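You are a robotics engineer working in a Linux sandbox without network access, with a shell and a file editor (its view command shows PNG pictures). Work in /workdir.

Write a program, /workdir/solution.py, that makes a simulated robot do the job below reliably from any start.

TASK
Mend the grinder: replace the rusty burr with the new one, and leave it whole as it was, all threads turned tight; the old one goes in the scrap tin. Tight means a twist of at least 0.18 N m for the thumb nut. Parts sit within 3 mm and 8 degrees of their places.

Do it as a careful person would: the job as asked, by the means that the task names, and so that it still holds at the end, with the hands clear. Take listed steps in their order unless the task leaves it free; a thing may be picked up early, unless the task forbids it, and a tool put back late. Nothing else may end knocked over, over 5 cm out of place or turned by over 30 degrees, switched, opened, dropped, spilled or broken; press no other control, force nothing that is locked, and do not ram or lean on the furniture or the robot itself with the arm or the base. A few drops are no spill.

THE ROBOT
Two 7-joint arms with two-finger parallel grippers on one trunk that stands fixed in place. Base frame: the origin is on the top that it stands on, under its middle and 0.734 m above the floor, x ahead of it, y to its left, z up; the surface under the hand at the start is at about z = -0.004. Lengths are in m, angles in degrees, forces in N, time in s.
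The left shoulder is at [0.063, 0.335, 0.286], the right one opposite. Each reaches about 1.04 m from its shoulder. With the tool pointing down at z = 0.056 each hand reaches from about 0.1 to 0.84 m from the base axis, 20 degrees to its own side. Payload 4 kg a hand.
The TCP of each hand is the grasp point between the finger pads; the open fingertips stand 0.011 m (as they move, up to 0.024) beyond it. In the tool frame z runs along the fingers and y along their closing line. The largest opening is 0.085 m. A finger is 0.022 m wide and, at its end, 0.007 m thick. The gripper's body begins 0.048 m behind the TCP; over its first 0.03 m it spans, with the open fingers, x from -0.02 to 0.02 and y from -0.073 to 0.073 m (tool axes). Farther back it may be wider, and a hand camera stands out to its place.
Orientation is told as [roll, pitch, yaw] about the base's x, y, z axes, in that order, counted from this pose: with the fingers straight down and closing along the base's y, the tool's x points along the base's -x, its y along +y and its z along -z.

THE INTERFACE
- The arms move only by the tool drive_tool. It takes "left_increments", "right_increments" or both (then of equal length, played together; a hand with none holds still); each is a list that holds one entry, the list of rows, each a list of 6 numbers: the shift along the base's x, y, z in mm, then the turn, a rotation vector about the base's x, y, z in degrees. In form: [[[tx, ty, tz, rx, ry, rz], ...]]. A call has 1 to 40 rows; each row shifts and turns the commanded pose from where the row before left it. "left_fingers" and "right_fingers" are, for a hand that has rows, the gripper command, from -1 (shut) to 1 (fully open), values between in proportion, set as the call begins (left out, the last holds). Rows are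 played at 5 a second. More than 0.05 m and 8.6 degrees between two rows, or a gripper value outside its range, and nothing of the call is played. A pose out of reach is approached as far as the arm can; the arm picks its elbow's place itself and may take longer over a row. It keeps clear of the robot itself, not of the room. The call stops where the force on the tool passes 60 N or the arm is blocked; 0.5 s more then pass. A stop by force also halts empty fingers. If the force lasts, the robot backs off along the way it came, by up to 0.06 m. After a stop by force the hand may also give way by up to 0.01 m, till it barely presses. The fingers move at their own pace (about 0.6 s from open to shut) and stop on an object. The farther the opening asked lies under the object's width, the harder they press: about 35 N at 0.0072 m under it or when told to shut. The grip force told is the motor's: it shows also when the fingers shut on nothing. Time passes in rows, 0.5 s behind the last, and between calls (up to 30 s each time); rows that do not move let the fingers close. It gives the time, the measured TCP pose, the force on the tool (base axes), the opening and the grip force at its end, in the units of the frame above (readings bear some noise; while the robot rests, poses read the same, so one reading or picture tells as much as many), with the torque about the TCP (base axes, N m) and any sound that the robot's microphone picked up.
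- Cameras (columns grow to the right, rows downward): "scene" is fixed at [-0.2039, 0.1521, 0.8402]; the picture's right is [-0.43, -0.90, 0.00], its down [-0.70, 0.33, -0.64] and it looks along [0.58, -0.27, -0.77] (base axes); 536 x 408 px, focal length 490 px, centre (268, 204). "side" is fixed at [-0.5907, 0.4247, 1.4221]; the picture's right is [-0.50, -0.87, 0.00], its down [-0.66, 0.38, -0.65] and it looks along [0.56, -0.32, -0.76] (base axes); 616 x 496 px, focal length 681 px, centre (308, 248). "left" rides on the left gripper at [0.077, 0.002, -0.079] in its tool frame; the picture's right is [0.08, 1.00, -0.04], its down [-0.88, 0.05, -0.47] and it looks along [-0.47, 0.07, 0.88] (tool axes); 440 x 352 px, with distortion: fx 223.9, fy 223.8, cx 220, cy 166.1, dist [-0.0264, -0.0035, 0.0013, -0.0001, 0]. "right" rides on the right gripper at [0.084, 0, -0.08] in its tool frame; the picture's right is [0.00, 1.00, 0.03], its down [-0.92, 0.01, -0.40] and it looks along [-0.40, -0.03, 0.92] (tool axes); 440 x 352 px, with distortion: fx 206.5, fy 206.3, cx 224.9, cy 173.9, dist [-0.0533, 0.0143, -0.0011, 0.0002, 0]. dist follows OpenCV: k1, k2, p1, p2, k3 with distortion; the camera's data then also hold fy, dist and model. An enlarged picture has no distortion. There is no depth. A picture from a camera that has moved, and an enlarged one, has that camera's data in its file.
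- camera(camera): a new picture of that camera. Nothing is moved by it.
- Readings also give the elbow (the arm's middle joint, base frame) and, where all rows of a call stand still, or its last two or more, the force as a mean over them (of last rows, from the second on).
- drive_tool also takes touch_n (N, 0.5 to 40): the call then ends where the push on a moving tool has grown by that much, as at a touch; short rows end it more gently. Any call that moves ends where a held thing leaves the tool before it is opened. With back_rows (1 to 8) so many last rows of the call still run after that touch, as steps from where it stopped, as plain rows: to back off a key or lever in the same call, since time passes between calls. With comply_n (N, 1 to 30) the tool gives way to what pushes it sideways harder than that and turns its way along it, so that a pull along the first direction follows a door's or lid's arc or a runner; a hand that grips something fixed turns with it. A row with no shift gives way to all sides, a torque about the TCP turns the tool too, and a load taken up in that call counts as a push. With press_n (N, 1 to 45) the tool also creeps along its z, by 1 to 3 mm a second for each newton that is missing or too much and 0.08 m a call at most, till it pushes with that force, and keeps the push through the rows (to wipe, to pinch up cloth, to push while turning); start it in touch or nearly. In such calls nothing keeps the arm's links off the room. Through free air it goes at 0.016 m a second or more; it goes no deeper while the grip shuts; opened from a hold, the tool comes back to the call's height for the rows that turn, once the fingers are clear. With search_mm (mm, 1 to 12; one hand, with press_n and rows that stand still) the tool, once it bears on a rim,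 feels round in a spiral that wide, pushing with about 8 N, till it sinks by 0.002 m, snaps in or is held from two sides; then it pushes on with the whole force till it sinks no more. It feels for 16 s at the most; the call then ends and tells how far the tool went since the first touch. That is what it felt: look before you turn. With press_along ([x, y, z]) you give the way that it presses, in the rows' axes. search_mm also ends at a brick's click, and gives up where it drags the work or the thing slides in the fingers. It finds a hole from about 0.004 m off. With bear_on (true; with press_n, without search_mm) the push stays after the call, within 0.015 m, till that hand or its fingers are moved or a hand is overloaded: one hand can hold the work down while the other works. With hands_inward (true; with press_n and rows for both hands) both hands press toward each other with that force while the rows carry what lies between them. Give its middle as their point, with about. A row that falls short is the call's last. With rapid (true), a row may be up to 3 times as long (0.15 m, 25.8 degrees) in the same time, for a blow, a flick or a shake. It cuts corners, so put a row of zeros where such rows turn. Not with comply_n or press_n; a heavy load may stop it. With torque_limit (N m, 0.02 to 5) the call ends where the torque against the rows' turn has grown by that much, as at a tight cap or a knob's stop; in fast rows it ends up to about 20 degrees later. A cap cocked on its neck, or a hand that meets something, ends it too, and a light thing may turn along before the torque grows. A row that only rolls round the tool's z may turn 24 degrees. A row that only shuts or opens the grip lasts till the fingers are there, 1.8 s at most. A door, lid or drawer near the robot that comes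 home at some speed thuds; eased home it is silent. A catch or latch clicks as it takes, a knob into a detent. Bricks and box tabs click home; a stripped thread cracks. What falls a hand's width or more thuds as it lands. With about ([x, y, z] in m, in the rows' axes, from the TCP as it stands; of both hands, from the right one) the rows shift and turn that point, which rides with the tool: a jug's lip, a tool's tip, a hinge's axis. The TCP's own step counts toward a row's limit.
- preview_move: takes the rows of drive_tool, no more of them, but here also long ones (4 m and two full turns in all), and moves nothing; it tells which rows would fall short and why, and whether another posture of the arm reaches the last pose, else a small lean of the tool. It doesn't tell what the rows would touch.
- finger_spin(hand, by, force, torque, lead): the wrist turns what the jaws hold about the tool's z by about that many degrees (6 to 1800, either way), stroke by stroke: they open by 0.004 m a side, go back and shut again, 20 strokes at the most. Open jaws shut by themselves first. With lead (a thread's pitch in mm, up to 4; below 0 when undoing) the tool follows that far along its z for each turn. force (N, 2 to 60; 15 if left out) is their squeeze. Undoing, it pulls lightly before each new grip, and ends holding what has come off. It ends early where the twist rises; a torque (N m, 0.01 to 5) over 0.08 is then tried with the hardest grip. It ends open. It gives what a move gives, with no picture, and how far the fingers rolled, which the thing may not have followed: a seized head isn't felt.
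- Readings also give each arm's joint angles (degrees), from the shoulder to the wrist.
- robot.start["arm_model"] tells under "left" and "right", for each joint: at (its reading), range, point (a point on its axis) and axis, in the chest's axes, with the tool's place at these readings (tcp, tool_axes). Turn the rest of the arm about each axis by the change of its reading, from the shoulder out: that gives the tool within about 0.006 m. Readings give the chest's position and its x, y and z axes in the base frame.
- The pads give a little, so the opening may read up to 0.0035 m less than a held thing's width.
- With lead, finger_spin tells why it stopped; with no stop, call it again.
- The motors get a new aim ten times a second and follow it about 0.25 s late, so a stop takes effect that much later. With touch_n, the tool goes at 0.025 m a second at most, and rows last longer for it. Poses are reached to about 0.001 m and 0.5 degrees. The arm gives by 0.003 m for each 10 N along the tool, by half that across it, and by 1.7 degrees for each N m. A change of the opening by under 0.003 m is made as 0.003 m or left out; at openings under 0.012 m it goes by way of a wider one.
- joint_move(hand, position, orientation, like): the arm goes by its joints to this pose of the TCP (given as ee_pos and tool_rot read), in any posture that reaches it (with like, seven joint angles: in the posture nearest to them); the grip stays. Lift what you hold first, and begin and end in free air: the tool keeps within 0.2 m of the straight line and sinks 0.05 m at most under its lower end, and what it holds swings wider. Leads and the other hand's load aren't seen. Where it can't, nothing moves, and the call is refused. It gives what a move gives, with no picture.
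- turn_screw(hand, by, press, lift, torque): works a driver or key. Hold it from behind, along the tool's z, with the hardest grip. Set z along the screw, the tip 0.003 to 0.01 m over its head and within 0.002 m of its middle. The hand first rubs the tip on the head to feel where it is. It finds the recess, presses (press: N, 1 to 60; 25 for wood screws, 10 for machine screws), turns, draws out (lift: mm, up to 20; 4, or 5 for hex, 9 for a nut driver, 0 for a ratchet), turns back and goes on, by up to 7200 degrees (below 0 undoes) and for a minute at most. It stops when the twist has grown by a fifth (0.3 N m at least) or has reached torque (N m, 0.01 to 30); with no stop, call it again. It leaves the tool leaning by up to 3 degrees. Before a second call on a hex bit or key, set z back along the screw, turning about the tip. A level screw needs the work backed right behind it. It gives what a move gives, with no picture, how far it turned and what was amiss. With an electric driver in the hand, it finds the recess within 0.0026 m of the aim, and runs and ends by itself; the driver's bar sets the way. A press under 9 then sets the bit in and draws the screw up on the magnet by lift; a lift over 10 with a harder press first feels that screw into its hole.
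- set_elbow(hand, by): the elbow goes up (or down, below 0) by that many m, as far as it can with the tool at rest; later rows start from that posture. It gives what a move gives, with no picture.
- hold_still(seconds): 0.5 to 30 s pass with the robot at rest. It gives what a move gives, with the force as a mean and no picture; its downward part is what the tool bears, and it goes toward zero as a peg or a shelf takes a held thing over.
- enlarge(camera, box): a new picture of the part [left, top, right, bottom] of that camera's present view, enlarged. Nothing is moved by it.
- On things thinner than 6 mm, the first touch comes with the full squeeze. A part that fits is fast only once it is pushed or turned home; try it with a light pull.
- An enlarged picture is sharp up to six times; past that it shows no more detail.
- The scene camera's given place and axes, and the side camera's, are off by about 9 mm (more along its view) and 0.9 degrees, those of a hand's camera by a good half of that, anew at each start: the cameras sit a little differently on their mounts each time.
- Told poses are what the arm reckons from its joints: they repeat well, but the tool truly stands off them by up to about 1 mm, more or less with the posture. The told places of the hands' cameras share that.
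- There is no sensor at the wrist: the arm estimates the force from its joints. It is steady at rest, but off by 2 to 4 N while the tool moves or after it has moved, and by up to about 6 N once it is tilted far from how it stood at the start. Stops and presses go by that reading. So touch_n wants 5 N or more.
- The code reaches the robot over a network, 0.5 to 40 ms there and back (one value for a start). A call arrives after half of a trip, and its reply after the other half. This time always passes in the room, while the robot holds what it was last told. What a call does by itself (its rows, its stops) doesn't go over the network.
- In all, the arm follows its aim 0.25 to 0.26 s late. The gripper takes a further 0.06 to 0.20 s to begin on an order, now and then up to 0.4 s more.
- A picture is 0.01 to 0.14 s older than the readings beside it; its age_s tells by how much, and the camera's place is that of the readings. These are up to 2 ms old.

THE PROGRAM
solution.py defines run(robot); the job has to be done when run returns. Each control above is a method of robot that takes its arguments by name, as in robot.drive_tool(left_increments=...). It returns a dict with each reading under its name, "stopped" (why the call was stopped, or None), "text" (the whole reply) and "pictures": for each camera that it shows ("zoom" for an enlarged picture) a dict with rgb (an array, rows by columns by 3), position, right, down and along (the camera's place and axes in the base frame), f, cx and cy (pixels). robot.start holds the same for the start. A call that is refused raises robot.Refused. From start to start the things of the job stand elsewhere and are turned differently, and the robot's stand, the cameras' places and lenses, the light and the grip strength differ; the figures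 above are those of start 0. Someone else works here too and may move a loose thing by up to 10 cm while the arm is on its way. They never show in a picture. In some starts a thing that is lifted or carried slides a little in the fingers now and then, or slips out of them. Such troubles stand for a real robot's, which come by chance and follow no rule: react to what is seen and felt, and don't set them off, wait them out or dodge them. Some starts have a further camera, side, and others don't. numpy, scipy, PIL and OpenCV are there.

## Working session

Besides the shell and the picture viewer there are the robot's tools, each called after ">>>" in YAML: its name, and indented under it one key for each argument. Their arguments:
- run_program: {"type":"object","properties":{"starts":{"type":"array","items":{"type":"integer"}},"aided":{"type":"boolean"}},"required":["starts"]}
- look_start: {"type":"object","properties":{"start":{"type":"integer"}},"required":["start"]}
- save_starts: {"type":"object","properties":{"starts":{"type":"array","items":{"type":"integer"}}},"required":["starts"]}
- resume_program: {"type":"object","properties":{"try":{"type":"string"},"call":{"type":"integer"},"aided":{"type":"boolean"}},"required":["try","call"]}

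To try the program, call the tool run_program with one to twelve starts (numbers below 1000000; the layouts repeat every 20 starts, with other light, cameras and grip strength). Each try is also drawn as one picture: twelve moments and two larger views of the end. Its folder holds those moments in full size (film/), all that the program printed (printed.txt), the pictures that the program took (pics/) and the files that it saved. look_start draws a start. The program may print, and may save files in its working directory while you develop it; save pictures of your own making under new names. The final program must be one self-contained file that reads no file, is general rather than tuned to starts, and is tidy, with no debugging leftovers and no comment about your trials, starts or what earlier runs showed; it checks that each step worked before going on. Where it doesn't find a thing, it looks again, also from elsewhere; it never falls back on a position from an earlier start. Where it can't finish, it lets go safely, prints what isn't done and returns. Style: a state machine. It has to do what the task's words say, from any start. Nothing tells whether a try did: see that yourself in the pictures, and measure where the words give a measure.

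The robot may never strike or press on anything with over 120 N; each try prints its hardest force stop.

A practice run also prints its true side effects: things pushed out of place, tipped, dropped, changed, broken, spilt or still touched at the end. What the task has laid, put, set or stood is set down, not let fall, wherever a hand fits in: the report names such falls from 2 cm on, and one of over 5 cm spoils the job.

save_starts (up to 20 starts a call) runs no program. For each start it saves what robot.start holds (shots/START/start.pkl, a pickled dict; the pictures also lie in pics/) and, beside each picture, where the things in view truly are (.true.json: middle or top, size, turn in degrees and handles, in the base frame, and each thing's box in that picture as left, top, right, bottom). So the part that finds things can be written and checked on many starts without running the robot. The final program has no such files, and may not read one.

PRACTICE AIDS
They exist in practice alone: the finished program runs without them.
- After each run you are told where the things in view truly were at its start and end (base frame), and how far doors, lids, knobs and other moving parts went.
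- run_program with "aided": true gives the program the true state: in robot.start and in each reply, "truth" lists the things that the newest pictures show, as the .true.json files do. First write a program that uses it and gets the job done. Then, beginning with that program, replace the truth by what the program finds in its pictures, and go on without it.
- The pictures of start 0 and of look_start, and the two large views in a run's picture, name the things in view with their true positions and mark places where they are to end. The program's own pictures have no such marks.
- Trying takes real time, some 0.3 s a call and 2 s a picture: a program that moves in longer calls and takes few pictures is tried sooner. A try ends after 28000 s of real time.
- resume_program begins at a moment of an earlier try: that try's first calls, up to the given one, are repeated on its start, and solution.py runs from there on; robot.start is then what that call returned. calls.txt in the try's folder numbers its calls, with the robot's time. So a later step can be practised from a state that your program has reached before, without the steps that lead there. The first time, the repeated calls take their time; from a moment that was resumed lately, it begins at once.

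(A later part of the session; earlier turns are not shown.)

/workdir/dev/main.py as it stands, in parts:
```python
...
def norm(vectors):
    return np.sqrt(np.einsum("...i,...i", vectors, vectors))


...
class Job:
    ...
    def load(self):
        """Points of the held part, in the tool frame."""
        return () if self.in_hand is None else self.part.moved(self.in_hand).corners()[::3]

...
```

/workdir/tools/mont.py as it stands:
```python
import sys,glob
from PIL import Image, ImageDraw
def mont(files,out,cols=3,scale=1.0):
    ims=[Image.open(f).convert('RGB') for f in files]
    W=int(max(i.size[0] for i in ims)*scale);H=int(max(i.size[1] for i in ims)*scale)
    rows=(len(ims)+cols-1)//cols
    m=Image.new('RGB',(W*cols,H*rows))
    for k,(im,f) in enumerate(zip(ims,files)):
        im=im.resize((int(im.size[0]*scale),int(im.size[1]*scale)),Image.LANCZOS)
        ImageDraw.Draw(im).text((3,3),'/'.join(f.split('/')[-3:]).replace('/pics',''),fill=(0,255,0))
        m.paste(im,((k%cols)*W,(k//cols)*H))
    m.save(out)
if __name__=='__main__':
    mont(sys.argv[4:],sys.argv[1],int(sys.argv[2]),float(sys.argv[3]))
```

```bash
cd /workdir; grep -n -B8 -A12 'left the tool' runs/021_start0/log.txt | cut -c1-260 | head -130
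```

```text
173-163   375 STATE grip new burr left cpu 32
174-164   377    . drive l 3  [254.6 102.7  99.6] [-0.3, 29.9, 29.9] F [0.6, 0.6, -0.3] Mz -0.04 w 32.0 0.0 q [-10  43 -51 120   7  42 108] 
175-165   380    . drive l 4 {'touch_n': 9} [254.8 102.7  44.9] [-0.2, 29.9, 29.9] F [0.7, 1.4, 0.3] Mz -0.05 w 32.0 0.1 q [ -6  49 -45 122  12  34 107] 
176-166   381    . drive l 1 {'left_fingers': -1.0} [255.  102.7  45. ] [-0.2, 29.9, 29.9] F [0.9, 1.4, 0.4] Mz -0.02 w 16.8 34.9 q [ -6  49 -45 122  12  34 107] 
177-166   381 STATE lift new burr left cpu 32
178-167   382    . drive l 5  [255.  102.6  84.5] [-0.2, 29.9, 29.9] F [-0.7, 1.4, -3.4] Mz 0.08 w 16.8 34.7 q [ -9  45 -50 121   9  40 107] 
179-168   382 fit sight_in_hand burr 0.80 [247.3  98.2  34.9] yaw -0.1 tilt 1.0 ERR [-0.4  0.3 -0.4] yaw 84 tilt(true) 0
180-168   382 STATE mount new burr left cpu 32
181:169   384    . drive l 15  [211.3 136.  126.8] [-0.4, 29.6, 29.9] F [2.6, 0.3, -2.0] Mz -0.12 w 0.0 26.6 q [-19  36 -58 128   4  42 109] ['stopped in row 4 (left hand): the held thing left the tool; the commanded pose is now the measured one']
182:169   384 TROUBLE mount Trouble('stopped in row 4 (left hand): the held thing left the tool; the commanded pose is now the measured one') [('mount', 1193), ('travel', 863), ('go', 710)]
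183-169   384 STATE recover new burr left cpu 32
184-170   385    . drive l 2  [211.5 136.1 126.8] [-0.4, 29.7, 29.9] F [2.6, 0.6, -2.3] Mz -0.12 w 0.0 26.9 q [-19  36 -58 128   4  42 109] 
185-171   386    . drive l 1 {'left_fingers': -0.25} [211.5 136.  126.8] [-0.4, 29.7, 29.9] F [2.5, 0.3, -2.2] Mz -0.13 w 32.0 0.2 q [-19  36 -58 128   4  42 109] 
186-172   388    . drive l 8  [211.  136.  227.1] [-0.4, 29.7, 29.9] F [-0.1, 1.6, -3.0] Mz 0.08 w 32.0 0.0 q [-33  24 -72 120  -5  62 113] 
187-172   388 STATE approach new burr left cpu 32
188-173   397    . drive l 40  [199.6 600.  429.7] [0.2, 0.2, -117.5] F [1.8, 0.3, -1.9] Mz -0.03 w 32.0 0.2 q [-164  -14  -78   83  -14   98   22] 
189-174   398    . drive l 3  [199.9 599.8 429.5] [0.0, 0.2, -117.6] F [1.9, 0.4, -2.0] Mz -0.03 w 32.0 0.0 q [-164  -14  -77   83  -14   98   22] 
190-175   399    . drive r 1 {'right_fingers': -0.25} [ 199.3 -599.7  429.4] [-0.1, 0.0, 117.7] F [1.5, -2.0, -2.3] Mz -0.25 w 31.2 0.0 q [-14  -3  45  86   2  96  -2] 
191-176   408    . drive r 40  [333.7  33.2 199.4] [0.3, 25.4, 170.7] F [0.8, -2.3, -2.1] Mz -0.1 w 31.2 0.1 q [  64   23   -7  104   35   53 -102] 
192-177   410    . drive r 11  [195.8 131.8  98.1] [0.1, 30.0, -179.8] F [0.7, -1.4, -1.8] Mz -0.12 w 31.2 0.1 q [  88   39   -6  102   46   50 -126] 
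193-178   410 fit sight burr 0.69 [228.9 117.1  -3.6] yaw 0.0 tilt 0.0 ERR [-0.1  0.1  0.2] yaw 79 tilt(true) 0
194-178   410 STATE grip new burr right cpu 33
--
219-199   454    . set_e r 0 {'by': 0.2} [207.  -16.8 212.8] [0.1, 26.0, -29.8] F [1.0, 0.8, -2.1] Mz -0.12 w 34.8 0.1 q [ 24  17 -22 112 -21  59 116] ['right hand out of reach, approached as far as the arm can: row 1']
220-200   457    . drive r 15  [362.  125.9 133.6] [0.1, 0.2, -44.2] F [0.6, -1.7, -4.1] Mz -0.19 w 34.8 0.2 q [51 41 -8 79  6 59 74] 
221-201   457 fit sight brass hopper 0.85 [361.7 126.3  -4.2] yaw -44.2 tilt 0.0 ERR [ 0.7  0.3 -0.2] yaw 1 tilt(true) 0
222-201   457 STATE grip hopper right cpu 34
223-202   459    . drive r 3  [362.1 125.9 133.4] [0.1, 0.2, -44.2] F [0.7, -1.6, -4.1] Mz -0.19 w 34.8 0.1 q [51 41 -8 79  6 59 74] 
224-203   462    . drive r 4 {'touch_n': 9} [361.1 126.7  78. ] [0.1, 0.2, -44.2] F [1.2, -0.3, -2.5] Mz -0.15 w 34.8 0.1 q [51 45 -8 82  7 52 73] 
225-204   463    . drive r 1 {'right_fingers': -1.0} [361.4 126.6  77.8] [0.3, -0.3, -44.2] F [1.8, -0.6, -3.3] Mz -0.19 w 18.7 35.2 q [52 45 -8 82  7 51 73] 
226-204   463 STATE lift hopper right cpu 34
227:205   465    . drive r 5  [362.3 126.7 118.5] [0.3, -0.3, -44.2] F [0.8, 0.2, -3.4] Mz -0.2 w 0.0 28.2 q [51 42 -8 80  7 57 73] ['stopped in row 5 (right hand): the held thing left the tool; the commanded pose is now the measured one']
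228:205   465 TROUBLE lift Trouble('stopped in row 5 (right hand): the held thing left the tool; the commanded pose is now the measured one') [('lift', 1146), ('rise', 719), ('move', 716), ('go', 710)]
229-205   465 STATE recover hopper right cpu 34
230-206   466    . drive r 2  [362.3 126.7 118.4] [0.3, -0.3, -44.2] F [0.8, 0.2, -3.5] Mz -0.22 w 0.0 28.2 q [51 42 -8 80  7 57 73] 
231-207   467    . drive r 1 {'right_fingers': -0.21} [362.2 126.7 118.4] [0.3, -0.3, -44.2] F [0.8, 0.2, -3.5] Mz -0.21 w 34.0 0.0 q [51 42 -8 80  7 57 73] 
232-208   469    . drive r 8  [361.7 126.4 218.4] [0.3, -0.3, -44.2] F [3.1, -1.5, -2.7] Mz -0.35 w 34.0 0.1 q [ 51  36 -10  71   6  71  74] 
233-208   469 STATE approach hopper right cpu 34
234-209   470    . drive r 1 {'right_fingers': -0.21} [361.6 126.3 218.2] [0.3, -0.3, -44.2] F [3.0, -1.5, -2.7] Mz -0.35 w 34.0 0.0 q [ 51  36 -10  71   6  71  74] 
235-210   472    . drive r 8  [362.5 126.4 133.1] [-0.1, 0.1, -44.2] F [1.9, -2.0, -1.6] Mz -0.19 w 34.0 0.0 q [ 50  41 -10  79   7  59  73] 
236-211   472 fit sight brass hopper 0.85 [363.8 126.8  -4.4] yaw -44.5 tilt 0.0 ERR [-0.2 -0.2 -0.4] yaw 0 tilt(true) 0
237-211   472 STATE grip hopper right cpu 35
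238-212   474    . drive r 3  [363.7 126.8 133.4] [0.0, 0.1, -44.6] F [2.5, -1.4, -2.4] Mz -0.2 w 34.0 0.0 q [ 50  41 -10  78   7  59  73] 
239-213   477    . drive r 4 {'touch_n': 9} [363.3 126.7  78. ] [0.0, 0.1, -44.6] F [2.7, 0.2, -1.8] Mz -0.07 w 34.0 0.2 q [51 46 -8 82  7 52 73] 
240-214   478    . drive r 1 {'right_fingers': -1.0} [363.4 126.8  78.1] [0.0, 0.1, -44.6] F [2.4, 0.8, -1.9] Mz -0.09 w 18.7 34.2 q [51 46 -8 82  7 52 73] 
--
262-231   510 STATE grip crank right cpu 39
263-232   511    . drive r 3  [221.2 226.7  75.7] [0.2, 0.1, -179.8] F [2.4, -0.3, -2.4] Mz -0.24 w 34.5 0.1 q [ 81  49  14  74 -13  57 -64] 
264-233   514    . drive r 4 {'touch_n': 9} [221.4 227.   22.3] [0.2, 0.1, -179.8] F [1.5, -0.9, -1.5] Mz -0.16 w 34.5 0.0 q [ 81  54  13  76 -14  51 -63] 
265-234   515    . drive r 1 {'right_fingers': -1.0} [221.4 227.   22.3] [0.2, 0.1, -179.9] F [1.5, -0.9, -1.4] Mz -0.17 w 19.5 34.9 q [ 81  54  13  76 -14  51 -63] 
266-234   515 STATE lift crank right cpu 39
267-235   517    . drive r 5  [221.8 227.2  62.1] [0.2, 0.1, -179.8] F [2.3, 1.1, -2.2] Mz -0.22 w 19.5 34.9 q [ 81  50  14  75 -13  55 -64] 
268-236   517 fit sight_in_hand grinder crank 0.76 [220.5 227.9  34.8] yaw -178.8 tilt 1.3 ERR [ 0.4 -0.2 -0.8] yaw 0 tilt(true) 0
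269-236   517 STATE mount crank right cpu 39
270:237   521    . drive r 23  [273.  131.4 192.5] [1.2, 0.4, -102.4] F [2.2, -0.8, -4.7] Mz -0.24 w 0.0 25.4 q [63 32 -3 84  3 62  9] ['heard: thud', 'stopped in row 14 (right hand): the held thing left the tool; the commanded pose is now the measured one']
271:237   521 HEARD ['heard: thud', 'stopped in row 14 (right hand): the held thing left the tool; the commanded pose is now the measured one']
272:237   521 TROUBLE mount Trouble('stopped in row 14 (right hand): the held thing left the tool; the commanded pose is now the measured one') [('mount', 1193), ('travel', 863), ('go', 710)]
273-237   521 STATE recover crank right cpu 40
274-238   522    . drive r 2  [273.1 131.5 192.4] [1.2, 0.3, -102.5] F [2.5, -0.4, -4.7] Mz -0.22 w 0.0 25.5 q [63 32 -3 84  3 63  9] 
275-239   523    . drive r 1 {'right_fingers': -0.19} [273.1 131.6 192.4] [1.2, 0.3, -102.5] F [2.5, -0.5, -4.7] Mz -0.22 w 34.8 0.1 q [63 32 -3 84  3 63  9] 
276-240   525    . drive r 7  [273.4 131.2 292.5] [1.2, 0.4, -102.5] F [1.8, 0.6, -2.8] Mz -0.19 w 34.8 0.1 q [63 27 -4 72  3 79 10] 
277-240   525 STATE approach crank right cpu 40
278-241   526    . drive r 1 {'right_fingers': -0.19} [273.3 131.1 292.2] [1.2, 0.3, -102.5] F [1.8, 0.6, -2.9] Mz -0.19 w 34.8 0.2 q [63 27 -3 72  3 79 10] 
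279-242   529    . drive r 13  [273.  130.3  77.3] [0.1, 0.0, -101.6] F [1.7, -0.6, -3.0] Mz -0.15 w 34.8 0.0 q [63 41 -3 91  3 46 10] 
280-243   529 fit sight grinder crank 0.23 [299.3 117.1  -3.2] yaw -95.5 tilt 1.5 ERR [ 13.3 -96.3   3.1] yaw -1 tilt(true) 74
281-243   529 STATE search crank right cpu 40
282-244   530    . drive r 1 {'right_fingers': 1.0} [273.  130.4  77.5] [0.1, 0.0, -101.6] F [1.7, -0.5, -3.0] Mz -0.16 w 85.3 0.1 q [63 41 -3 91  3 46 10] 
283-245   534    . drive r 15  [264.6  92.2 225.9] [0.2, 20.0, -175.9] F [-0.4, -0.7, -2.6] Mz -0.19 w 85.3 0.1 q [ 96  22  28  99  10  52 -72] 
284-248   536    . drive r 7  [264.4  92.1 286.1] [0.0, 20.0, -175.9] F [0.4, -0.2, -1.4] Mz -0.19 w 85.3 0.0 q [ 96  19  27  92  10  62 -71] 
```

```bash
cd /workdir; for s in 1 2 3 7; do echo "== $s"; grep -B6 -A16 'STATE tighten' runs/021_start$s/log.txt | sed -n 's/.*Mz \([-0-9.]*\) w \([0-9.]*\) \([0-9.]*\).*/\1(\3)/p' | tr '\n' ' '; echo; done
cat > dev/moved.py <<'E'
import pickle,glob,sys,numpy as np
np.set_printoptions(precision=0,suppress=True)
for d in sorted(glob.glob('/workdir/runs/%s_start*'%sys.argv[1])):
    last={}
    for f in sorted(glob.glob(d+'/fits/*.pkl')):
        T=pickle.load(open(f,'rb'))['truth']
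        for k,t in T.items():
            c=np.array(t['centre'])*1000
            if k in last and np.linalg.norm(c-last[k][0])>5 and abs(c[2]-last[k][0][2])<3 and c[2]<60: print(d[-7:],k,last[k][1],'->',t['n'],last[k][0],c)
            last[k]=(c,t['n'])
E
python dev/moved.py 021; python - <<'E'
import pickle
T=pickle.load(open('/workdir/runs/021_start0/fits/243.pkl','rb'))['truth']
for k,t in T.items(): print(k,{a:b for a,b in t.items() if a not in('name',)})
E
```

```text
== 1
-0.07(16.9) 0.14(18.5) 0.01(0.1) 0.03(0.1) -0.24(0.0) -0.25(34.8) 0.11(34.9) 0.03(34.8) 0.27(34.3) 0.23(34.9) 0.17(34.9) 0.36(35.0) 0.35(34.6) 0.23(34.3) 0.15(35.0) 0.13(34.2) 0.07(34.7) 0.08(34.9) -0.09(0.0) -0.23(0.2) 
== 2
0.12(18.3) -0.01(16.3) -0.04(0.2) 0.11(0.0) 0.14(0.0) 0.11(31.7) 0.29(31.8) 0.21(32.3) 0.2(31.4) 0.33(32.1) 0.46(31.8) 0.42(32.0) 0.39(32.2) 0.33(32.4) 0.23(32.0) 0.11(31.9) 0.19(31.5) 0.3(31.1) 0.0(0.1) -0.15(0.1) 
== 3
0.09(17.9) 0.26(18.1) 0.06(0.0) 0.04(0.1) -0.01(0.2) 0.0(37.1) 0.16(37.1) 0.12(36.5) 0.2(36.5) 0.27(36.1) 0.24(36.9) 0.24(37.0) 0.26(36.8) 0.42(36.4) 0.3(37.1) 0.3(36.9) 0.15(36.3) 0.05(36.3) 0.01(0.1) -0.09(0.0) 
== 7
-0.13(21.2) 0.14(19.0) 0.04(0.1) 0.12(0.1) 0.11(0.0) 0.12(36.0) 0.27(36.0) 0.2(35.8) 0.27(36.4) 0.24(35.6) 0.35(35.7) 0.39(35.7) 0.5(36.3) 0.2(36.6) 0.13(36.0) 0.28(35.9) 0.06(36.2) 0.15(35.3) 0.04(0.3) 0.1(0.2) 
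grinder base {'centre': [0.202, -0.014, 0.088], 'size': [0.127, 0.127, 0.184], 'yaw': -57.0, 'tilt': 0, 'foot_top_z': [-0.004, 0.181], 'n': 243}
burr {'centre': [0.202, -0.014, 0.098], 'size': [0.035, 0.035, 0.038], 'yaw': 75.0, 'tilt': 0, 'foot_top_z': [0.079, 0.117], 'n': 243}
brass hopper {'centre': [0.201, -0.014, 0.118], 'size': [0.085, 0.085, 0.078], 'yaw': -58.0, 'tilt': 0, 'foot_top_z': [0.079, 0.158], 'n': 243}
grinder crank {'centre': [0.282, 0.174, 0.008], 'size': [0.099, 0.022, 0.03], 'yaw': -95.0, 'tilt': 74, 'foot_top_z': [-0.008, 0.025], 'n': 243}
thumb nut {'centre': [0.122, 0.147, 0.005], 'size': [0.025, 0.025, 0.018], 'yaw': 4.0, 'tilt': 0, 'foot_top_z': [-0.004, 0.014], 'n': 243}
rusty burr {'centre': [0.275, -0.327, 0.019], 'size': [0.035, 0.035, 0.038], 'yaw': -27.0, 'tilt': 0, 'foot_top_z': [0.0, 0.038], 'n': 243}
scrap {'top': [0.273, -0.336, 0.0], 'size': [0.101, 0.079], 'yaw': -83.0, 'n': 243}
grinder leaflet {'centre': [0.467, -0.178, 0.129], 'size': [0.42, 0.193, 0.265], 'yaw': -80.0, 'tilt': 0, 'foot_top_z': [-0.004, 0.262], 'n': 243}
scrap tin {'centre': [0.273, -0.336, 0.008], 'size': [0.107, 0.085, 0.024], 'yaw': -83.0, 'tilt': 0, 'foot_top_z': [-0.004, 0.02], 'n': 229}Traceback (most recent call last):
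  File "/workdir/dev/moved.py", line 8, in <module>
    c=np.array(t['centre'])*1000
               ~^^^^^^^^^^
KeyError: 'centre'
```

```bash
cd /workdir; for s in 1 2 3 5 7; do echo "== $s"; awk '/STATE screw_on/{p=1;print "--"} /STATE (tighten|recover)/{p=0} p' runs/021_start$s/log.txt | sed -n 's/^--/\n/p; s/.*thumb nut \([0-9.]*\) \[.* \([0-9.]*\) *\] yaw.*ERR \[\(.*\)\] yaw.*nutyaw \(.*\)/\2(\4)/p' | head -40| tr '\n' ' '; echo; done; grep -A28 'STATE mount crank' runs/021_start2/log.txt | cut -c1-250 | head -34
```

```text
== 1
  187.7(-41.0) 186.6(66.0) 185.8(163.0) 185.2(-97.0) 184.6(6.0) 183.9(104.0) 183.3(-153.0) 182.6(-53.0) 181.8(76.0) (75.0) 
== 2
  179.6(135.0) 179.1(-125.0) 178.9(-24.0)   (134.0) 179.2(-128.0) 177.7(-28.0) 177.6(73.0) 176.7(172.0) 175.4(-88.0) 175.4(13.0) 174.4(110.0) 174.1(-149.0) 172.4(-38.0) 173.1(-40.0) 173.3(-41.0) 
== 3
  176.8(26.0) 176.3(126.0) 175.3(-135.0) 174.8(-33.0) 174.3(66.0) (165.0) 172.5(-94.0) (6.0) 171.5(105.0) 171.1(-149.0) 170.1(45.0) (44.0) 170.1(43.0) 
== 5
  173.9(-23.0) 174.1(-92.0) 173.4(-161.0) (128.0)   (-26.0) 173.8(-96.0) 173.8(-166.0) 173.7(124.0)   173.8(-175.0) (116.0) 173.1(46.0) 173.5(-24.0) 173.3(-86.0)   (44.0) 174.3(-26.0) 173.7(-94.0) 173.2(-165.0) 173.3(125.0) 173.2(58.0)   174.8(37.0) 173.8(-26.0) 173.6(-87.0) 173.4(-155.0) 173.5(134.0)   173.6(-88.0) 173.2(-156.0) 173.7(133.0)  
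== 7
  177.7(-15.0) 177.4(84.0) 176.4(-169.0) (-70.0) 175.1(31.0) 174.4(132.0) 173.5(-129.0) (-24.0) 172.6(-160.0) 172.4(-161.0) 
195   402 STATE mount crank right cpu 36
196   407    . drive r 20  [483.7 -18.5 237.2] [-2.1, -4.6, -68.9] F [-0.6, 0.7, -0.7] Mz 0.07 w 20.8 32.0 q [ 30  36 -15  70  12  78  65] 
197   407 fit sight brass hopper 0.55 [468.9  16.4  78.7] yaw -9.4 tilt 0.0 ERR [-0.1 -0.6 -0.1] yaw -120 tilt(true) 0
198   408    . drive r 4  [469.   18.4 236.1] [-2.4, -4.3, -68.9] F [-0.7, -0.1, -0.1] Mz 0.03 w 20.8 32.0 q [ 34  38 -15  66  12  80  61] 
199   410    . drive r 3  [469.3  18.4 223.8] [-2.4, -4.4, -68.9] F [-1.1, -0.2, 0.0] Mz 0.04 w 20.8 32.1 q [ 34  38 -15  68  12  78  61] 
200   410 fit sight_in_hand grinder crank 0.77 [468.3  18.8 199.1] yaw 111.9 tilt 0.3 ERR [-1.2  1.2  5.2] yaw -0 tilt(true) 5
201   412    . drive r 5  [470.1  15.4 213. ] [-2.7, -4.7, -69.3] F [-0.2, 0.7, 1.9] Mz 0.13 w 20.8 31.9 q [ 34  39 -15  69  13  77  60] 
202   413    . drive r 13 {'touch_n': 6} [470.2  15.5 213. ] [-2.7, -4.7, -69.3] F [-1.1, 0.9, 2.0] Mz 0.1 w 20.8 31.9 q [ 34  39 -15  69  13  77  60] ["stopped in row 3 (right hand): the force on the tool changed by as much as was asked; the command
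203   414    . drive r 3  [470.   15.2 216.1] [-2.7, -4.7, -69.3] F [-0.7, 0.7, -0.5] Mz 0.08 w 20.8 31.9 q [ 34  39 -15  69  13  77  60] 
204   415    . drive r 14 {'touch_n': 6} [470.2  15.4 213.1] [-2.7, -4.7, -69.3] F [0.0, 1.3, 1.4] Mz 0.06 w 20.8 31.7 q [ 34  39 -15  69  13  77  60] ["stopped in row 3 (right hand): the force on the tool changed by as much as was asked; the command
205   421    . drive r 2 {'press_n': 8, 'search_mm': 3, 'press_along': [0, 0, -1]} [468.7  18.1 192.2] [-1.8, -4.6, -69.3] F [0.1, 0.8, 1.7] Mz 0.17 w 20.8 31.7 q [ 34  39 -15  72  13  73  59] ['the right tool went since the first touch: [-0.0014, 0.
206   422    . drive r 6 {'touch_n': 6} [468.8  18.1 192.1] [-1.8, -4.6, -69.3] F [0.1, 0.8, 1.7] Mz 0.16 w 20.8 32.2 q [ 34  39 -15  72  13  73  59] ["stopped in row 3 (right hand): the force on the tool changed by as much as was asked; the commande
207   423    . drive r 3  [469.3  18.1 195.1] [-2.8, -4.5, -69.4] F [-0.1, 3.2, -1.2] Mz 0.06 w 20.8 32.3 q [ 34  40 -15  70  13  74  60] 
208   424    . drive r 7 {'touch_n': 6} [469.3  18.3 191.6] [-2.8, -4.5, -69.4] F [0.0, 1.1, 0.8] Mz 0.2 w 20.8 31.9 q [ 34  40 -15  71  13  74  60] ["stopped in row 4 (right hand): the force on the tool changed by as much as was asked; the commanded
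209   431    . drive r 2 {'press_n': 8, 'search_mm': 3, 'press_along': [0, 0, -1]} [469.7  18.4 188.5] [-3.3, -5.1, -69.9] F [-1.6, 0.2, 1.1] Mz 0.0 w 20.8 31.6 q [ 34  41 -15  70  13  75  59] ['the right tool went since the first touch: [0.0004, 0.0
210   432    . drive r 5 {'touch_n': 6} [469.5  18.2 188.4] [-2.9, -4.9, -69.9] F [-1.2, 0.1, 0.8] Mz 0.08 w 20.8 32.0 q [ 34  40 -15  71  13  74  59] ["stopped in row 3 (right hand): the force on the tool changed by as much as was asked; the command
211   433    . drive r 3  [469.4  18.  191.7] [-2.5, -4.7, -69.0] F [-0.9, -0.3, -0.4] Mz -0.05 w 20.8 31.4 q [ 34  40 -15  71  13  74  60] 
212   434    . drive r 6 {'touch_n': 6} [469.4  17.8 188.4] [-2.5, -4.7, -69.0] F [-0.9, 0.5, 0.6] Mz -0.04 w 20.8 31.4 q [ 34  40 -15  71  13  73  60] ["stopped in row 4 (right hand): the force on the tool changed by as much as was asked; the comman
213   440    . drive r 2 {'press_n': 8, 'search_mm': 3, 'press_along': [0, 0, -1]} [468.9  17.3 188.1] [-1.2, -4.0, -70.0] F [0.4, 0.1, 1.2] Mz -0.06 w 20.8 31.8 q [ 33  39 -15  73  13  71  59] ['the right tool went since the first touch: [-0.0006, -
213   440 TROUBLE mount Trouble('the crank does not go down the shaft') [('mount', 1213)]
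213   440 STATE recover crank right cpu 37
214   441    . drive r 2  [468.9  17.3 188.1] [-1.2, -4.0, -70.0] F [0.5, 0.0, 0.8] Mz -0.06 w 20.8 31.7 q [ 33  39 -15  73  13  71  59] 
214   441 STATE lift crank right cpu 37
215   443    . drive r 5 {'touch_n': 14} [468.9  17.1 224.6] [-1.2, -4.0, -70.0] F [-0.9, 0.4, 0.3] Mz -0.07 w 20.8 32.1 q [ 33  37 -16  70  13  76  59] 
216   443 fit sight_in_hand grinder crank 0.76 [468.4  17.6 199.8] yaw 110.9 tilt 5.3 ERR [-0.3 -0.2  5.3] yaw -0 tilt(true) 1
216   443 STATE mount crank right cpu 37
217   445    . drive r 6  [483.1 -19.5 234.5] [-2.8, -8.7, -69.4] F [-0.1, 0.4, -0.9] Mz 0.28 w 20.8 31.8 q [ 32  37 -14  68  15  81  62] 
218   445 fit sight brass hopper 0.52 [469.1  16.4  78.8] yaw -9.4 tilt 0.0 ERR [ 0.1 -0.6  0. ] yaw -120 tilt(true) 0
219   447    . drive r 4  [469.6  18.1 234.6] [-3.0, -9.1, -69.3] F [-0.8, 0.1, 0.0] Mz 0.08 w 20.8 31.9 q [ 37  40 -14  64  16  84  58] 
220   448    . drive r 3  [469.5  18.  221.3] [-3.1, -9.1, -69.3] F [-0.4, 0.5, 0.6] Mz 0.13 w 20.8 31.8 q [ 37  40 -14  65  16  82  58] 
221   448 fit sight_in_hand grinder crank 0.76 [469.4  16.4 196.6] yaw 111.4 tilt 2.4 ERR [-0.9  0.6  3.8] yaw 0 tilt(true) 6
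222   449    . drive r 4  [469.   16.6 213.2] [-2.7, -6.6, -69.3] F [0.2, 1.1, 0.3] Mz 0.04 w 20.8 32.2 q [ 35  39 -15  68  14  78  59] 
223   450    . drive r 13 {'touch_n': 6} [469.   16.9 212.4] [-2.7, -6.6, -69.3] F [0.1, -0.4, 1.3] Mz 0.12 w 20.8 31.4 q [ 35  39 -15  68  14  78  59] ["stopped in row 3 (right hand): the force on the tool changed by as much as was asked; the comman
224   452    . drive r 3  [469.8  16.3 215.6] [-2.7, -6.6, -69.3] F [-0.5, -0.2, -0.6] Mz 0.11 w 20.8 31.8 q [ 35  39 -15  68  14  79  59] 
```

```bash
cd /workdir; sed -i "s/t\['centre'\]/t.get('centre',t.get('top'))/" dev/moved.py; python dev/moved.py 021 | grep -v ' scrap [0-9]'; grep -h 'fit .*grinder crank' runs/021_start[12357]/log.txt | cut -c1-140; python tools/mont.py /tmp/m.png 3 1 runs/021_start2/fits/{195,200,216,197}.jpg runs/021_start0/fits/{236,243}.jpg
```

```text
_start2 burr 131 -> 134 [ 431. -191.   11.] [ 406. -275.   11.]
_start3 burr 140 -> 143 [ 478. -188.   11.] [ 517. -248.   11.]
 36    84 fit sight grinder crank 0.85 [246.4  27.  170.7] yaw -131.4 tilt 0.8 ERR [0.7 1.7 4.2] yaw -0 tilt(true) 4
 90   212 fit sight grinder crank 0.77 [249.4  28.9 169.5] yaw -130.5 tilt 0.4 ERR [3.5 3.3 3.7] yaw 0 tilt(true) 4
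 95   220 fit sight_in_hand grinder crank 0.88 [247.5  25.6 208.5] yaw -130.6 tilt 2.8 ERR [ 0.9 -0.4  1.5] yaw 0 tilt(true) 3
 97   226 fit sight_in_hand grinder crank 0.87 [346.5 185.6  44.1] yaw 120.1 tilt 0.4 ERR [-0.3 -0.4  0.9] yaw 0 tilt(true) 1
102   233 fit sight grinder crank 0.87 [347.2 186.   -0.5] yaw 120.1 tilt 0.0 ERR [ 0.3 -0.   1.5] yaw 0 tilt(true) 0
232   514 fit sight grinder crank 0.88 [346.9 186.1  -1.2] yaw 120.3 tilt 0.9 ERR [ 0.  -0.2  1.5] yaw 0 tilt(true) 0
237   521 fit sight_in_hand grinder crank 0.81 [346.5 186.3  38.9] yaw 120.5 tilt 0.8 ERR [-0.5 -0.1  0.5] yaw -0 tilt(true) 0
242   530 fit sight_in_hand grinder crank 0.80 [245.8  25.9 204.6] yaw -130.9 tilt 0.5 ERR [-0.3 -1.4 -0.1] yaw 0 tilt(true) 1
251   546 fit sight grinder crank 0.80 [244.8  23.5 164.2] yaw -130.5 tilt 0.0 ERR [-1.2 -1.1 -1.8] yaw -1 tilt(true) 4
 36    83 fit sight grinder crank 0.73 [468.2  17.2 161.5] yaw 111.3 tilt 1.0 ERR [-1.1 -0.3  1.6] yaw 0 tilt(true) 4
 87   208 fit sight grinder crank 0.57 [468.9  16.9 162.9] yaw 111.2 tilt 1.2 ERR [-0.5 -0.3  2.2] yaw 0 tilt(true) 4
 92   216 fit sight_in_hand grinder crank 0.81 [468.7  18.5 203.1] yaw 111.9 tilt 3.8 ERR [ 0.6 -0.1  6.7] yaw 1 tilt(true) 3
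 94   223 fit sight_in_hand grinder crank 0.84 [ 366.8 -123.2   33.9] yaw -0.2 tilt 1.8 ERR [-1.3 -0.1  4.6] yaw 1 tilt(true) 7
 99   230 fit sight grinder crank 0.83 [ 367.3 -122.3   -8.9] yaw 0.0 tilt 0.0 ERR [-1.2  0.7  0.1] yaw 0 tilt(true) 0
190   395 fit sight grinder crank 0.69 [ 367.6 -123.3   -8.5] yaw -0.4 tilt 2.6 ERR [-1.2  0.1  1.1] yaw -0 tilt(true) 0
195   402 fit sight_in_hand grinder crank 0.77 [ 367.  -123.6   30.2] yaw -0.0 tilt 5.1 ERR [-3.   0.   2.4] yaw -0 tilt(true) 0
200   410 fit sight_in_hand grinder crank 0.77 [468.3  18.8 199.1] yaw 111.9 tilt 0.3 ERR [-1.2  1.2  5.2] yaw -0 tilt(true) 5
216   443 fit sight_in_hand grinder crank 0.76 [468.4  17.6 199.8] yaw 110.9 tilt 5.3 ERR [-0.3 -0.2  5.3] yaw -0 tilt(true) 1
221   448 fit sight_in_hand grinder crank 0.76 [469.4  16.4 196.6] yaw 111.4 tilt 2.4 ERR [-0.9  0.6  3.8] yaw 0 tilt(true) 6
236   476 fit sight grinder crank 0.75 [467.5  21.4 169.5] yaw 111.3 tilt 0.0 ERR [-1.6  4.   9.5] yaw 0 tilt(true) 4
 38    99 fit sight grinder crank 0.85 [602.3  41.7 158.3] yaw 93.1 tilt 4.5 ERR [ 0.4 -0.4  1.6] yaw 0 tilt(true) 3
 96   247 fit sight grinder crank 0.78 [602.8  37.1 160.2] yaw 93.2 tilt 2.2 ERR [-0.4 -4.6  2.3] yaw -1 tilt(true) 4
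101   255 fit sight_in_hand grinder crank 0.84 [601.9  39.2 198.5] yaw 93.2 tilt 4.2 ERR [-0.2 -2.1  1.3] yaw -1 tilt(true) 4
103   263 fit sight_in_hand grinder crank 0.87 [421.  -82.   32.6] yaw -105.0 tilt 1.3 ERR [-0.6 -1.  -0.8] yaw -0 tilt(true) 0
108   270 fit sight grinder crank 0.78 [420.9 -81.   -8.3] yaw -104.3 tilt 0.0 ERR [-0.2 -0.5  0.4] yaw 1 tilt(true) 0
187   420 fit sight grinder crank 0.90 [421.1 -81.9  -8.2] yaw -104.8 tilt 1.6 ERR [-0.6 -1.   1.3] yaw 0 tilt(true) 0
192   428 fit sight_in_hand grinder crank 0.95 [421.8 -81.5  29.8] yaw -105.3 tilt 1.3 ERR [-0.2 -0.6  0.1] yaw -0 tilt(true) 0
197   438 fit sight_in_hand grinder crank 0.89 [602.7  42.8 194.5] yaw 93.1 tilt 1.7 ERR [0.6 0.1 2.4] yaw 0 tilt(true) 1
206   453 fit sight grinder crank 0.93 [602.7  42.8 160.1] yaw 93.2 tilt 0.0 ERR [0.5 0.5 3.8] yaw 0 tilt(true) 4
 34    79 fit sight grinder crank 0.68 [ 55.8 192.2 155.1] yaw -76.8 tilt 3.6 ERR [ 0.1 -0.5 -0.7] yaw 0 tilt(true) 0
170   264 fit sight grinder crank 0.95 [ 55.3 192.5 158.7] yaw -76.3 tilt 1.1 ERR [ 0.7 -0.9  2.5] yaw 1 tilt(true) 4
175   272 fit sight_in_hand grinder crank 0.80 [ 55.2 193.8 195.8] yaw -76.7 tilt 1.9 ERR [0.7 0.2 0. ] yaw 0 tilt(true) 3
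177   276 fit sight_in_hand grinder crank 0.85 [254.  214.5  36.3] yaw -60.3 tilt 1.8 ERR [-0.7  1.2 -2.5] yaw -0 tilt(true) 2
182   284 fit sight grinder crank 0.88 [255.9 213.2  -6.3] yaw -59.8 tilt 0.0 ERR [ 0.1 -0.6  0.2] yaw 0 tilt(true) 0
257   433 fit sight grinder crank 0.89 [255.8 212.9  -6.3] yaw -59.6 tilt 2.3 ERR [ 0.4 -0.3  0.9] yaw 0 tilt(true) 0
262   440 fit sight_in_hand grinder crank 0.91 [254.1 213.   31.7] yaw -59.5 tilt 1.9 ERR [-0.1  0.7 -1.7] yaw 0 tilt(true) 0
267   448 fit sight_in_hand grinder crank 0.84 [ 56.6 192.6 194.3] yaw -76.2 tilt 1.3 ERR [ 1.  -0.1  1.6] yaw 1 tilt(true) 2
276   461 fit sight grinder crank 0.93 [ 55.4 192.1 159.5] yaw -76.2 tilt 0.0 ERR [ 0.9 -1.   4. ] yaw 1 tilt(true) 4
 36    85 fit sight grinder crank 0.66 [487.4   8.4 159. ] yaw 117.7 tilt 2.2 ERR [ 0.  -0.6  0.1] yaw -0 tilt(true) 0
 92   223 fit sight grinder crank 0.84 [488.3   8.1 161.4] yaw 117.9 tilt 0.7 ERR [ 0.9 -0.2  3. ] yaw -0 tilt(true) 4
 97   231 fit sight_in_hand grinder crank 0.86 [488.3   8.3 200.6] yaw 118.0 tilt 2.0 ERR [ 1.  -0.7  4.9] yaw 0 tilt(true) 4
 99   239 fit sight_in_hand grinder crank 0.91 [366.8 -90.2  32.6] yaw -45.8 tilt 5.1 ERR [-1.5  1.2 -1.2] yaw -1 tilt(true) 6
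104   247 fit sight grinder crank 0.71 [368.7 -91.6  -8.9] yaw -45.5 tilt 0.0 ERR [ 0.7 -0.2  0.1] yaw 0 tilt(true) 0
190   410 fit sight grinder crank 0.94 [369.1 -92.1  -8.6] yaw -45.2 tilt 2.2 ERR [0.9 0.1 1.8] yaw 1 tilt(true) 0
195   417 fit sight_in_hand grinder crank 0.91 [368.6 -92.1  29.8] yaw -45.0 tilt 2.2 ERR [0.5 0.2 2.4] yaw 0 tilt(true) 0
200   426 fit sight_in_hand grinder crank 0.91 [487.8   7.3 196.1] yaw 117.8 tilt 0.4 ERR [-0.4 -0.2  3.3] yaw 1 tilt(true) 3
205   434 fit sight grinder crank 0.93 [487.5   8.1 161.8] yaw 118.2 tilt 0.0 ERR [-0.  -0.4  3.7] yaw 0 tilt(true) 3
```

View /tmp/m.png

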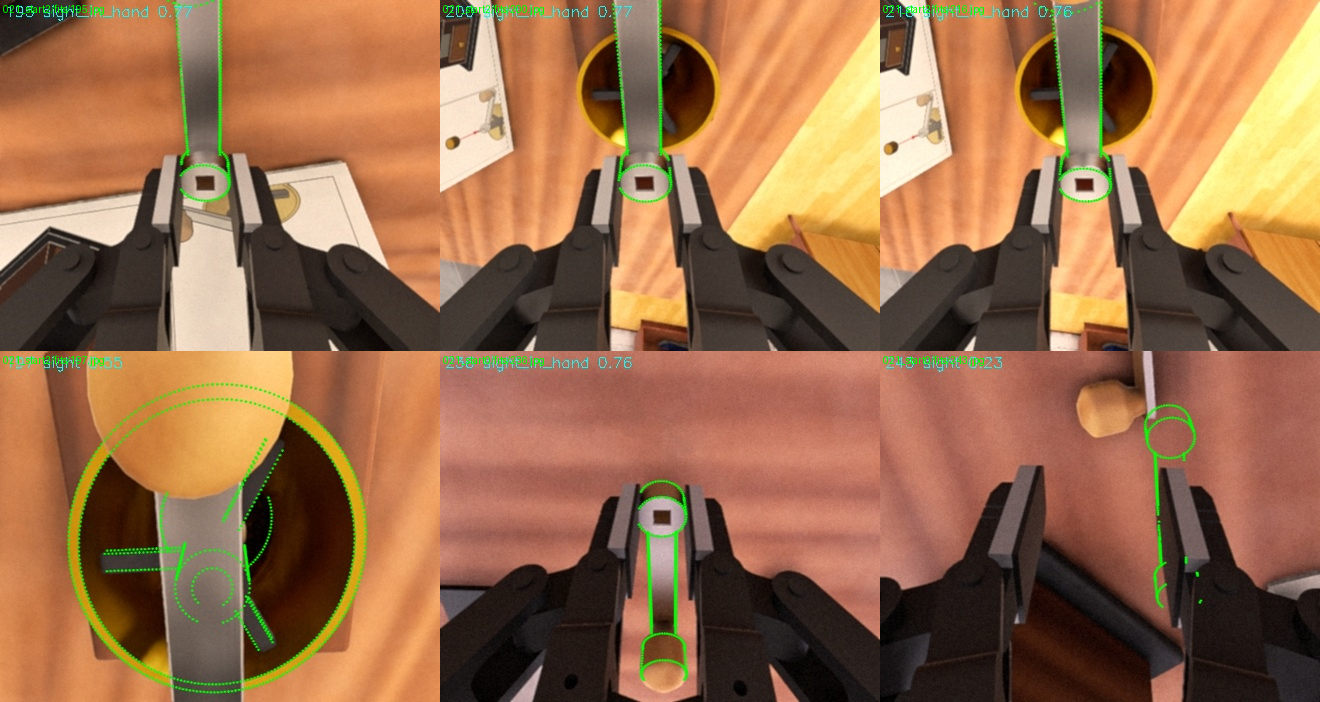

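```bash
cd /workdir; grep -l finger_spin runs/*/calls.txt | head; grep -h -i -E 'twist|rolled' runs/*/printed.txt runs/*/log.txt 2>/dev/null | cut -c1-420 | awk 'NR%3==1' | head -12; for s in 1 2 3 7; do grep 'fit sight thumb' runs/021_start$s/log.txt | tail -3 | sed 's/.*nutyaw//' | tr '\n' ' '; echo; done; cat dev/ringfit.py | head -40
```

```text
runs/003_start0/calls.txt
runs/004_start0/calls.txt
runs/005_start0/calls.txt
runs/006_start0/calls.txt
runs/007_start0/calls.txt
runs/008_start0/calls.txt
runs/009_start0/calls.txt
runs/010_start0/calls.txt
runs/011_start0/calls.txt
runs/012_start0/calls.txt
finger_spin t 53.8 [0.2016, -0.0138, 0.1976] [0.4, -0.1, 123.6] F [0.7, 1.6, -0.3] M [0.03, 0.15, 0.07] w 0.0372 0.0  ['fingers rolled: -360.0', 'strokes: 3']
finger_spin t 226.4 [0.2016, -0.0144, 0.2023] [0.3, 0.2, -46.8] F [0.9, 0.3, -1.4] M [0.09, 0.21, -0.06] w 0.0372 0.1  ['fingers rolled: -720.0', 'strokes: 5']
stopped: the grip shut on nothing {'stopped': 'the grip shut on nothing', 'time': 459.4, 'chest position': [0.0001, -0.0001, 0.2858], 'chest axes': [[1.0, 0.0, 0.0], [0.0, 1.0, 0.0], [0.0, 0.0, 1.0]], 'fingers rolled': 60.0, 'strokes': 1, 'pictures': {}}
 76.0  75.0  55.0 
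 -40.0  -41.0  -54.0 
 44.0  43.0  21.0 
 -160.0  -161.0  -178.0 
from viz import *
def ring_res(views_bodies,solid_i,k,reach=3):
    rows=[];gaps=[];n=0
    for v,b,others in views_bodies:
        L=b.shape[solid_i]; r,z=L.outline[k]; th=np.linspace(0,2*np.pi,90,endpoint=False); U=np.c_[np.cos(th),np.sin(th),0*th]
        P=carry(b.frame,(L.centre+r*U+z*Z)*b.scale); Uw=U@b.frame[:3,:3].T; A=np.cross(b.frame[:3,2],Uw)
        rays=P[:,None]+unit(v.eye-P)[:,None]*np.geomspace(.6*MM,.1,60)[:,None]
        ok=~np.any([o.holds(rays).any(1) for o in [b,*others,*v.fingers]],0)
        if ok.sum()<3: continue
        P,Uw,A=P[ok],Uw[ok],A[ok]; N=v.normals(P,A); px=v.project(P); ppm=v.f/norm(P.mean(0)-v.eye)*MM
        g,f=v.edge_offsets(px,N,max(2.5,.8*ppm)); n+=len(P)
        J=np.c_[((v.project(P+MM*Uw)-px)*N).sum(1),((v.project(P+MM*b.frame[:3,2])-px)*N).sum(1)]
        rows.append(J[f]/ppm); gaps.append(g[f]/ppm)
    if not rows: return 'unseen'
    A=np.vstack(rows); g=np.concatenate(gaps)
    r=least_squares(lambda x:np.r_[A@x-g,x*.3],[0,0],loss='cauchy',f_scale=.3)
    return '%s -> %s n %d found %.2f mad %.2f'%(L.outline[k]/MM,L.outline[k]/MM+r.x,n,len(g)/n,np.median(abs(r.fun)))
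if __name__=='__main__':
  RIM=[Lathe([(21.8, 0), (24.8, 0), (24.8, 24), (43.35, 56), (40.3, 56), (21.8, 24)], [3, 4], [])]
  D={k:[] for k in ('HOPPER','NUT','CRANK')}
  for s in range(10):
    d=pickle.load(open(f'/workdir/runs/016_start{s}/data.pkl','rb')); T=d['truth']; fix=np.zeros(6)
    V=[View(v['pic'],fix) for v in d['views'] if v['tag']=='cal']
    sc=T['grinder base']['size'][2]/.1883; zt=T['grinder base']['foot_top_z'][0]; yaw=T['grinder base']['yaw']
    h=Body(RIM,upright(np.r_[T['brass hopper']['centre'][:2],zt+.085*sc],yaw),sc); w=calibrate(V,h,Z*.056,False)
    o='%d worst %.2f ds%% %.2f dtable %.1f drim %.1f'%(s,w*1000,(h.scale/sc-1)*100,(h.at[2]-.085*h.scale-zt)*1000,(h.at[2]+.056*h.scale-zt-.141*sc)*1000)
    for shp in (RIM,HOPPER):
        f2=np.zeros(6); V2=[View(v['pic'],f2) for v in d['views'] if v['tag']=='cal']; V2=[V2[i] for i in (1,3,5,7,8)]
        h2=Body(shp,h.frame.copy(),sc); calibrate(V2,h2,Z*.056,False); o+=' | 5v ds%% %.2f dz %.1f'%((h2.scale/h.scale-1)*100,(h2.at[2]+.056*h2.scale-h.at[2]-.056*h.scale)*1000)
    print(o)
    B=dict(HOPPER=Body(HOPPER,h.frame,h.scale),CRANK=Body(CRANK,shifted(h.frame,Z*.080*h.scale),h.scale),NUT=Body(NUT,shifted(h.frame,Z*.0915*h.scale),h.scale))
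    for k,b in B.items(): D[k]+=[(v,b,[o for o in B.values() if o is not b]) for v in V]
  for k in D:
    for i,L in enumerate(globals()[k]):
        if isinstance(L,Lathe):
            for j in L.rings: print(k,i,j,ring_res(D[k],i,j))
```

```bash
cd /workdir; grep -h CAL runs/021_start*/log.txt | cut -c1-150 | uniq -f2 | head -24; grep -B12 'CAL.*inf' runs/021_start1/log.txt | cut -c1-120 | head -16; grep -B9 'camera could not' runs/021_start6/log.txt | cut -c1-120 | head -10
```

```text
 34    83 CAL 5 worst 0.35 fix [ 1.8  3.8 -0.5] [-0.1  0.  -0.1] at [201.8 -13.9  79.1] s 0.9750
144   331 CAL 5 worst 0.15 fix [3.  0.5 7.7] [0.2 0.  0. ] at [361.5 126.9  -3.1] s 0.9755
 34    84 CAL 5 worst 0.27 fix [ -2.9  -0.6 -12.7] [-0.1 -0.2 -0.4] at [246.1  26.   87.1] s 1.0326
132   309 CAL 5 worst 1.01 fix [ 6.4 -5.1  4.9] [ 0.3 -0.1  0. ] at [246.5  25.9  86.9] s 1.0363
145   332 CAL 5 worst 2.36 fix [ 7.6 -3.3  5.3] [-0.1  0.2 -0.2] at [246.6  26.2  86.9] s 1.0318
158   354 CAL 5 worst 1.05 fix [ 6.6 -4.1  5.3] [ 0.  -0.1  0. ] at [246.7  25.9  87. ] s 1.0358
171   377 CAL 5 worst 0.60 fix [ 7.1 -3.1  5.3] [-0.2  0.1  0. ] at [246.6  25.9  87. ] s 1.0353
 34    83 CAL 5 worst 0.22 fix [2.  1.2 5.9] [ 0.3  0.4 -0.8] at [468.9  16.4  78.3] s 1.0304
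 36    99 CAL 5 worst 0.23 fix [ 1.3 -1.1 -6.8] [-0.1 -0.   0.1] at [602.5  41.3  76.8] s 1.0133
 34    84 CAL 5 worst 0.28 fix [-2.6  0.8 -3.4] [0.1 0.2 0.5] at [439.9 -44.5  70.5] s 0.9740
 32    79 CAL 4 worst 0.04 fix [ -2.   -1.8 -11.8] [ 0.4 -0.4  0.1] at [ 54.7 193.   77.4] s 0.9990
 34    82 CAL 5 worst 0.21 fix [ 2.  -3.3  2.4] [0.  0.1 0.4] at [211.3 -25.7  77.2] s 0.9969
155   359 CAL 5 worst 1.12 fix [2.3 6.1 1.4] [-0.8 -0.   0.2] at [ 114.1 -172.    -6.4] s 0.9979
168   383 CAL 5 worst 1.25 fix [2.  5.  1.6] [-0.6 -0.1  0.4] at [ 114.1 -172.1   -6.7] s 0.9980
181   406 CAL 5 worst 1.80 fix [2.9 5.8 1.7] [-0.8  0.1 -0. ] at [ 114.1 -172.1   -7. ] s 0.9979
194   430 CAL 5 worst 1.62 fix [2.  5.5 1.9] [-0.8 -0.1  0.1] at [ 114.  -172.3   -6.8] s 0.9979
207   454 CAL 5 worst 1.24 fix [2.8 6.7 1.6] [-1.   0.1  0.1] at [ 113.9 -172.2   -6.1] s 0.9978
220   477 CAL 5 worst 1.17 fix [3.1 4.9 1.9] [-0.6  0.2 -0.1] at [ 114.  -172.1   -7.2] s 0.9979
233   502 CAL 5 worst 1.32 fix [1.5 4.3 1.8] [-0.5 -0.2  0.3] at [ 113.8 -172.2   -7. ] s 0.9978
246   525 CAL 5 worst 1.39 fix [1.9 6.1 1.5] [-0.9 -0.2  0.3] at [ 113.9 -172.1   -6.6] s 0.9980
259   548 CAL 5 worst 1.22 fix [1.6 3.8 1.6] [-0.3 -0.2  0.5] at [ 113.9 -172.1   -6.4] s 0.9992
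 34    85 CAL 5 worst 0.17 fix [ 7.8 -4.   2. ] [-0.1  0.1 -0.1] at [488.    7.7  77.6] s 1.0279
143   328    . drive r 40  [ 396.3 -462.1  343.3] [0.0, 7.7, 169.5] F [0.9, 0.2, -0.6] Mz 0.08 w 32.3 0.1 q [11  0 35 99
144   332    . drive r 17  [ 200.2 -600.5  430.2] [0.0, -0.1, 117.2] F [0.1, 0.3, -1.7] Mz 0.07 w 32.3 0.1 q [-8 -3 51 8
145   340    . drive l 40  [332.5 -44.7 245.9] [-0.2, 0.0, 138.1] F [0.0, 2.1, 0.0] Mz 0.11 w 85.3 0.0 q [ 32  27 -33  8
146   344    . drive l 13  [ 114.  -171.3  198.8] [-0.2, -0.1, 111.3] F [2.1, 0.1, -1.7] Mz 0.01 w 85.3 0.0 q [ 61  37 -
148   349    . drive l 24  [ 114.7 -171.3  130.7] [-0.2, 0.1, 6.0] F [0.5, 0.3, -0.2] Mz 0.12 w 85.3 0.1 q [ 51  51 -60 
150   352    . drive l 15  [ 114.4 -170.9  150.6] [-0.1, 27.9, 81.2] F [-0.7, -1.2, -2.8] Mz 0.08 w 85.3 0.1 q [ 50  29 
152   357    . drive l 19  [ 115.1 -171.   131.3] [0.2, 0.1, -173.8] F [1.3, 0.9, -1.3] Mz 0.05 w 85.3 0.0 q [ 79  36  -
154   359    . drive l 6  [ 114.6 -171.   181.2] [0.0, 0.0, -173.8] F [0.8, 0.6, -1.1] Mz 0.04 w 85.3 0.0 q [ 79  33  -6
155   359 CAL 5 worst 1.12 fix [2.3 6.1 1.4] [-0.8 -0.   0.2] at [ 114.1 -172.    -6.4] s 0.9979
155   359 TROUBLE approach Trouble("the left hand's camera could not be checked") [('approach', 1071)]
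```

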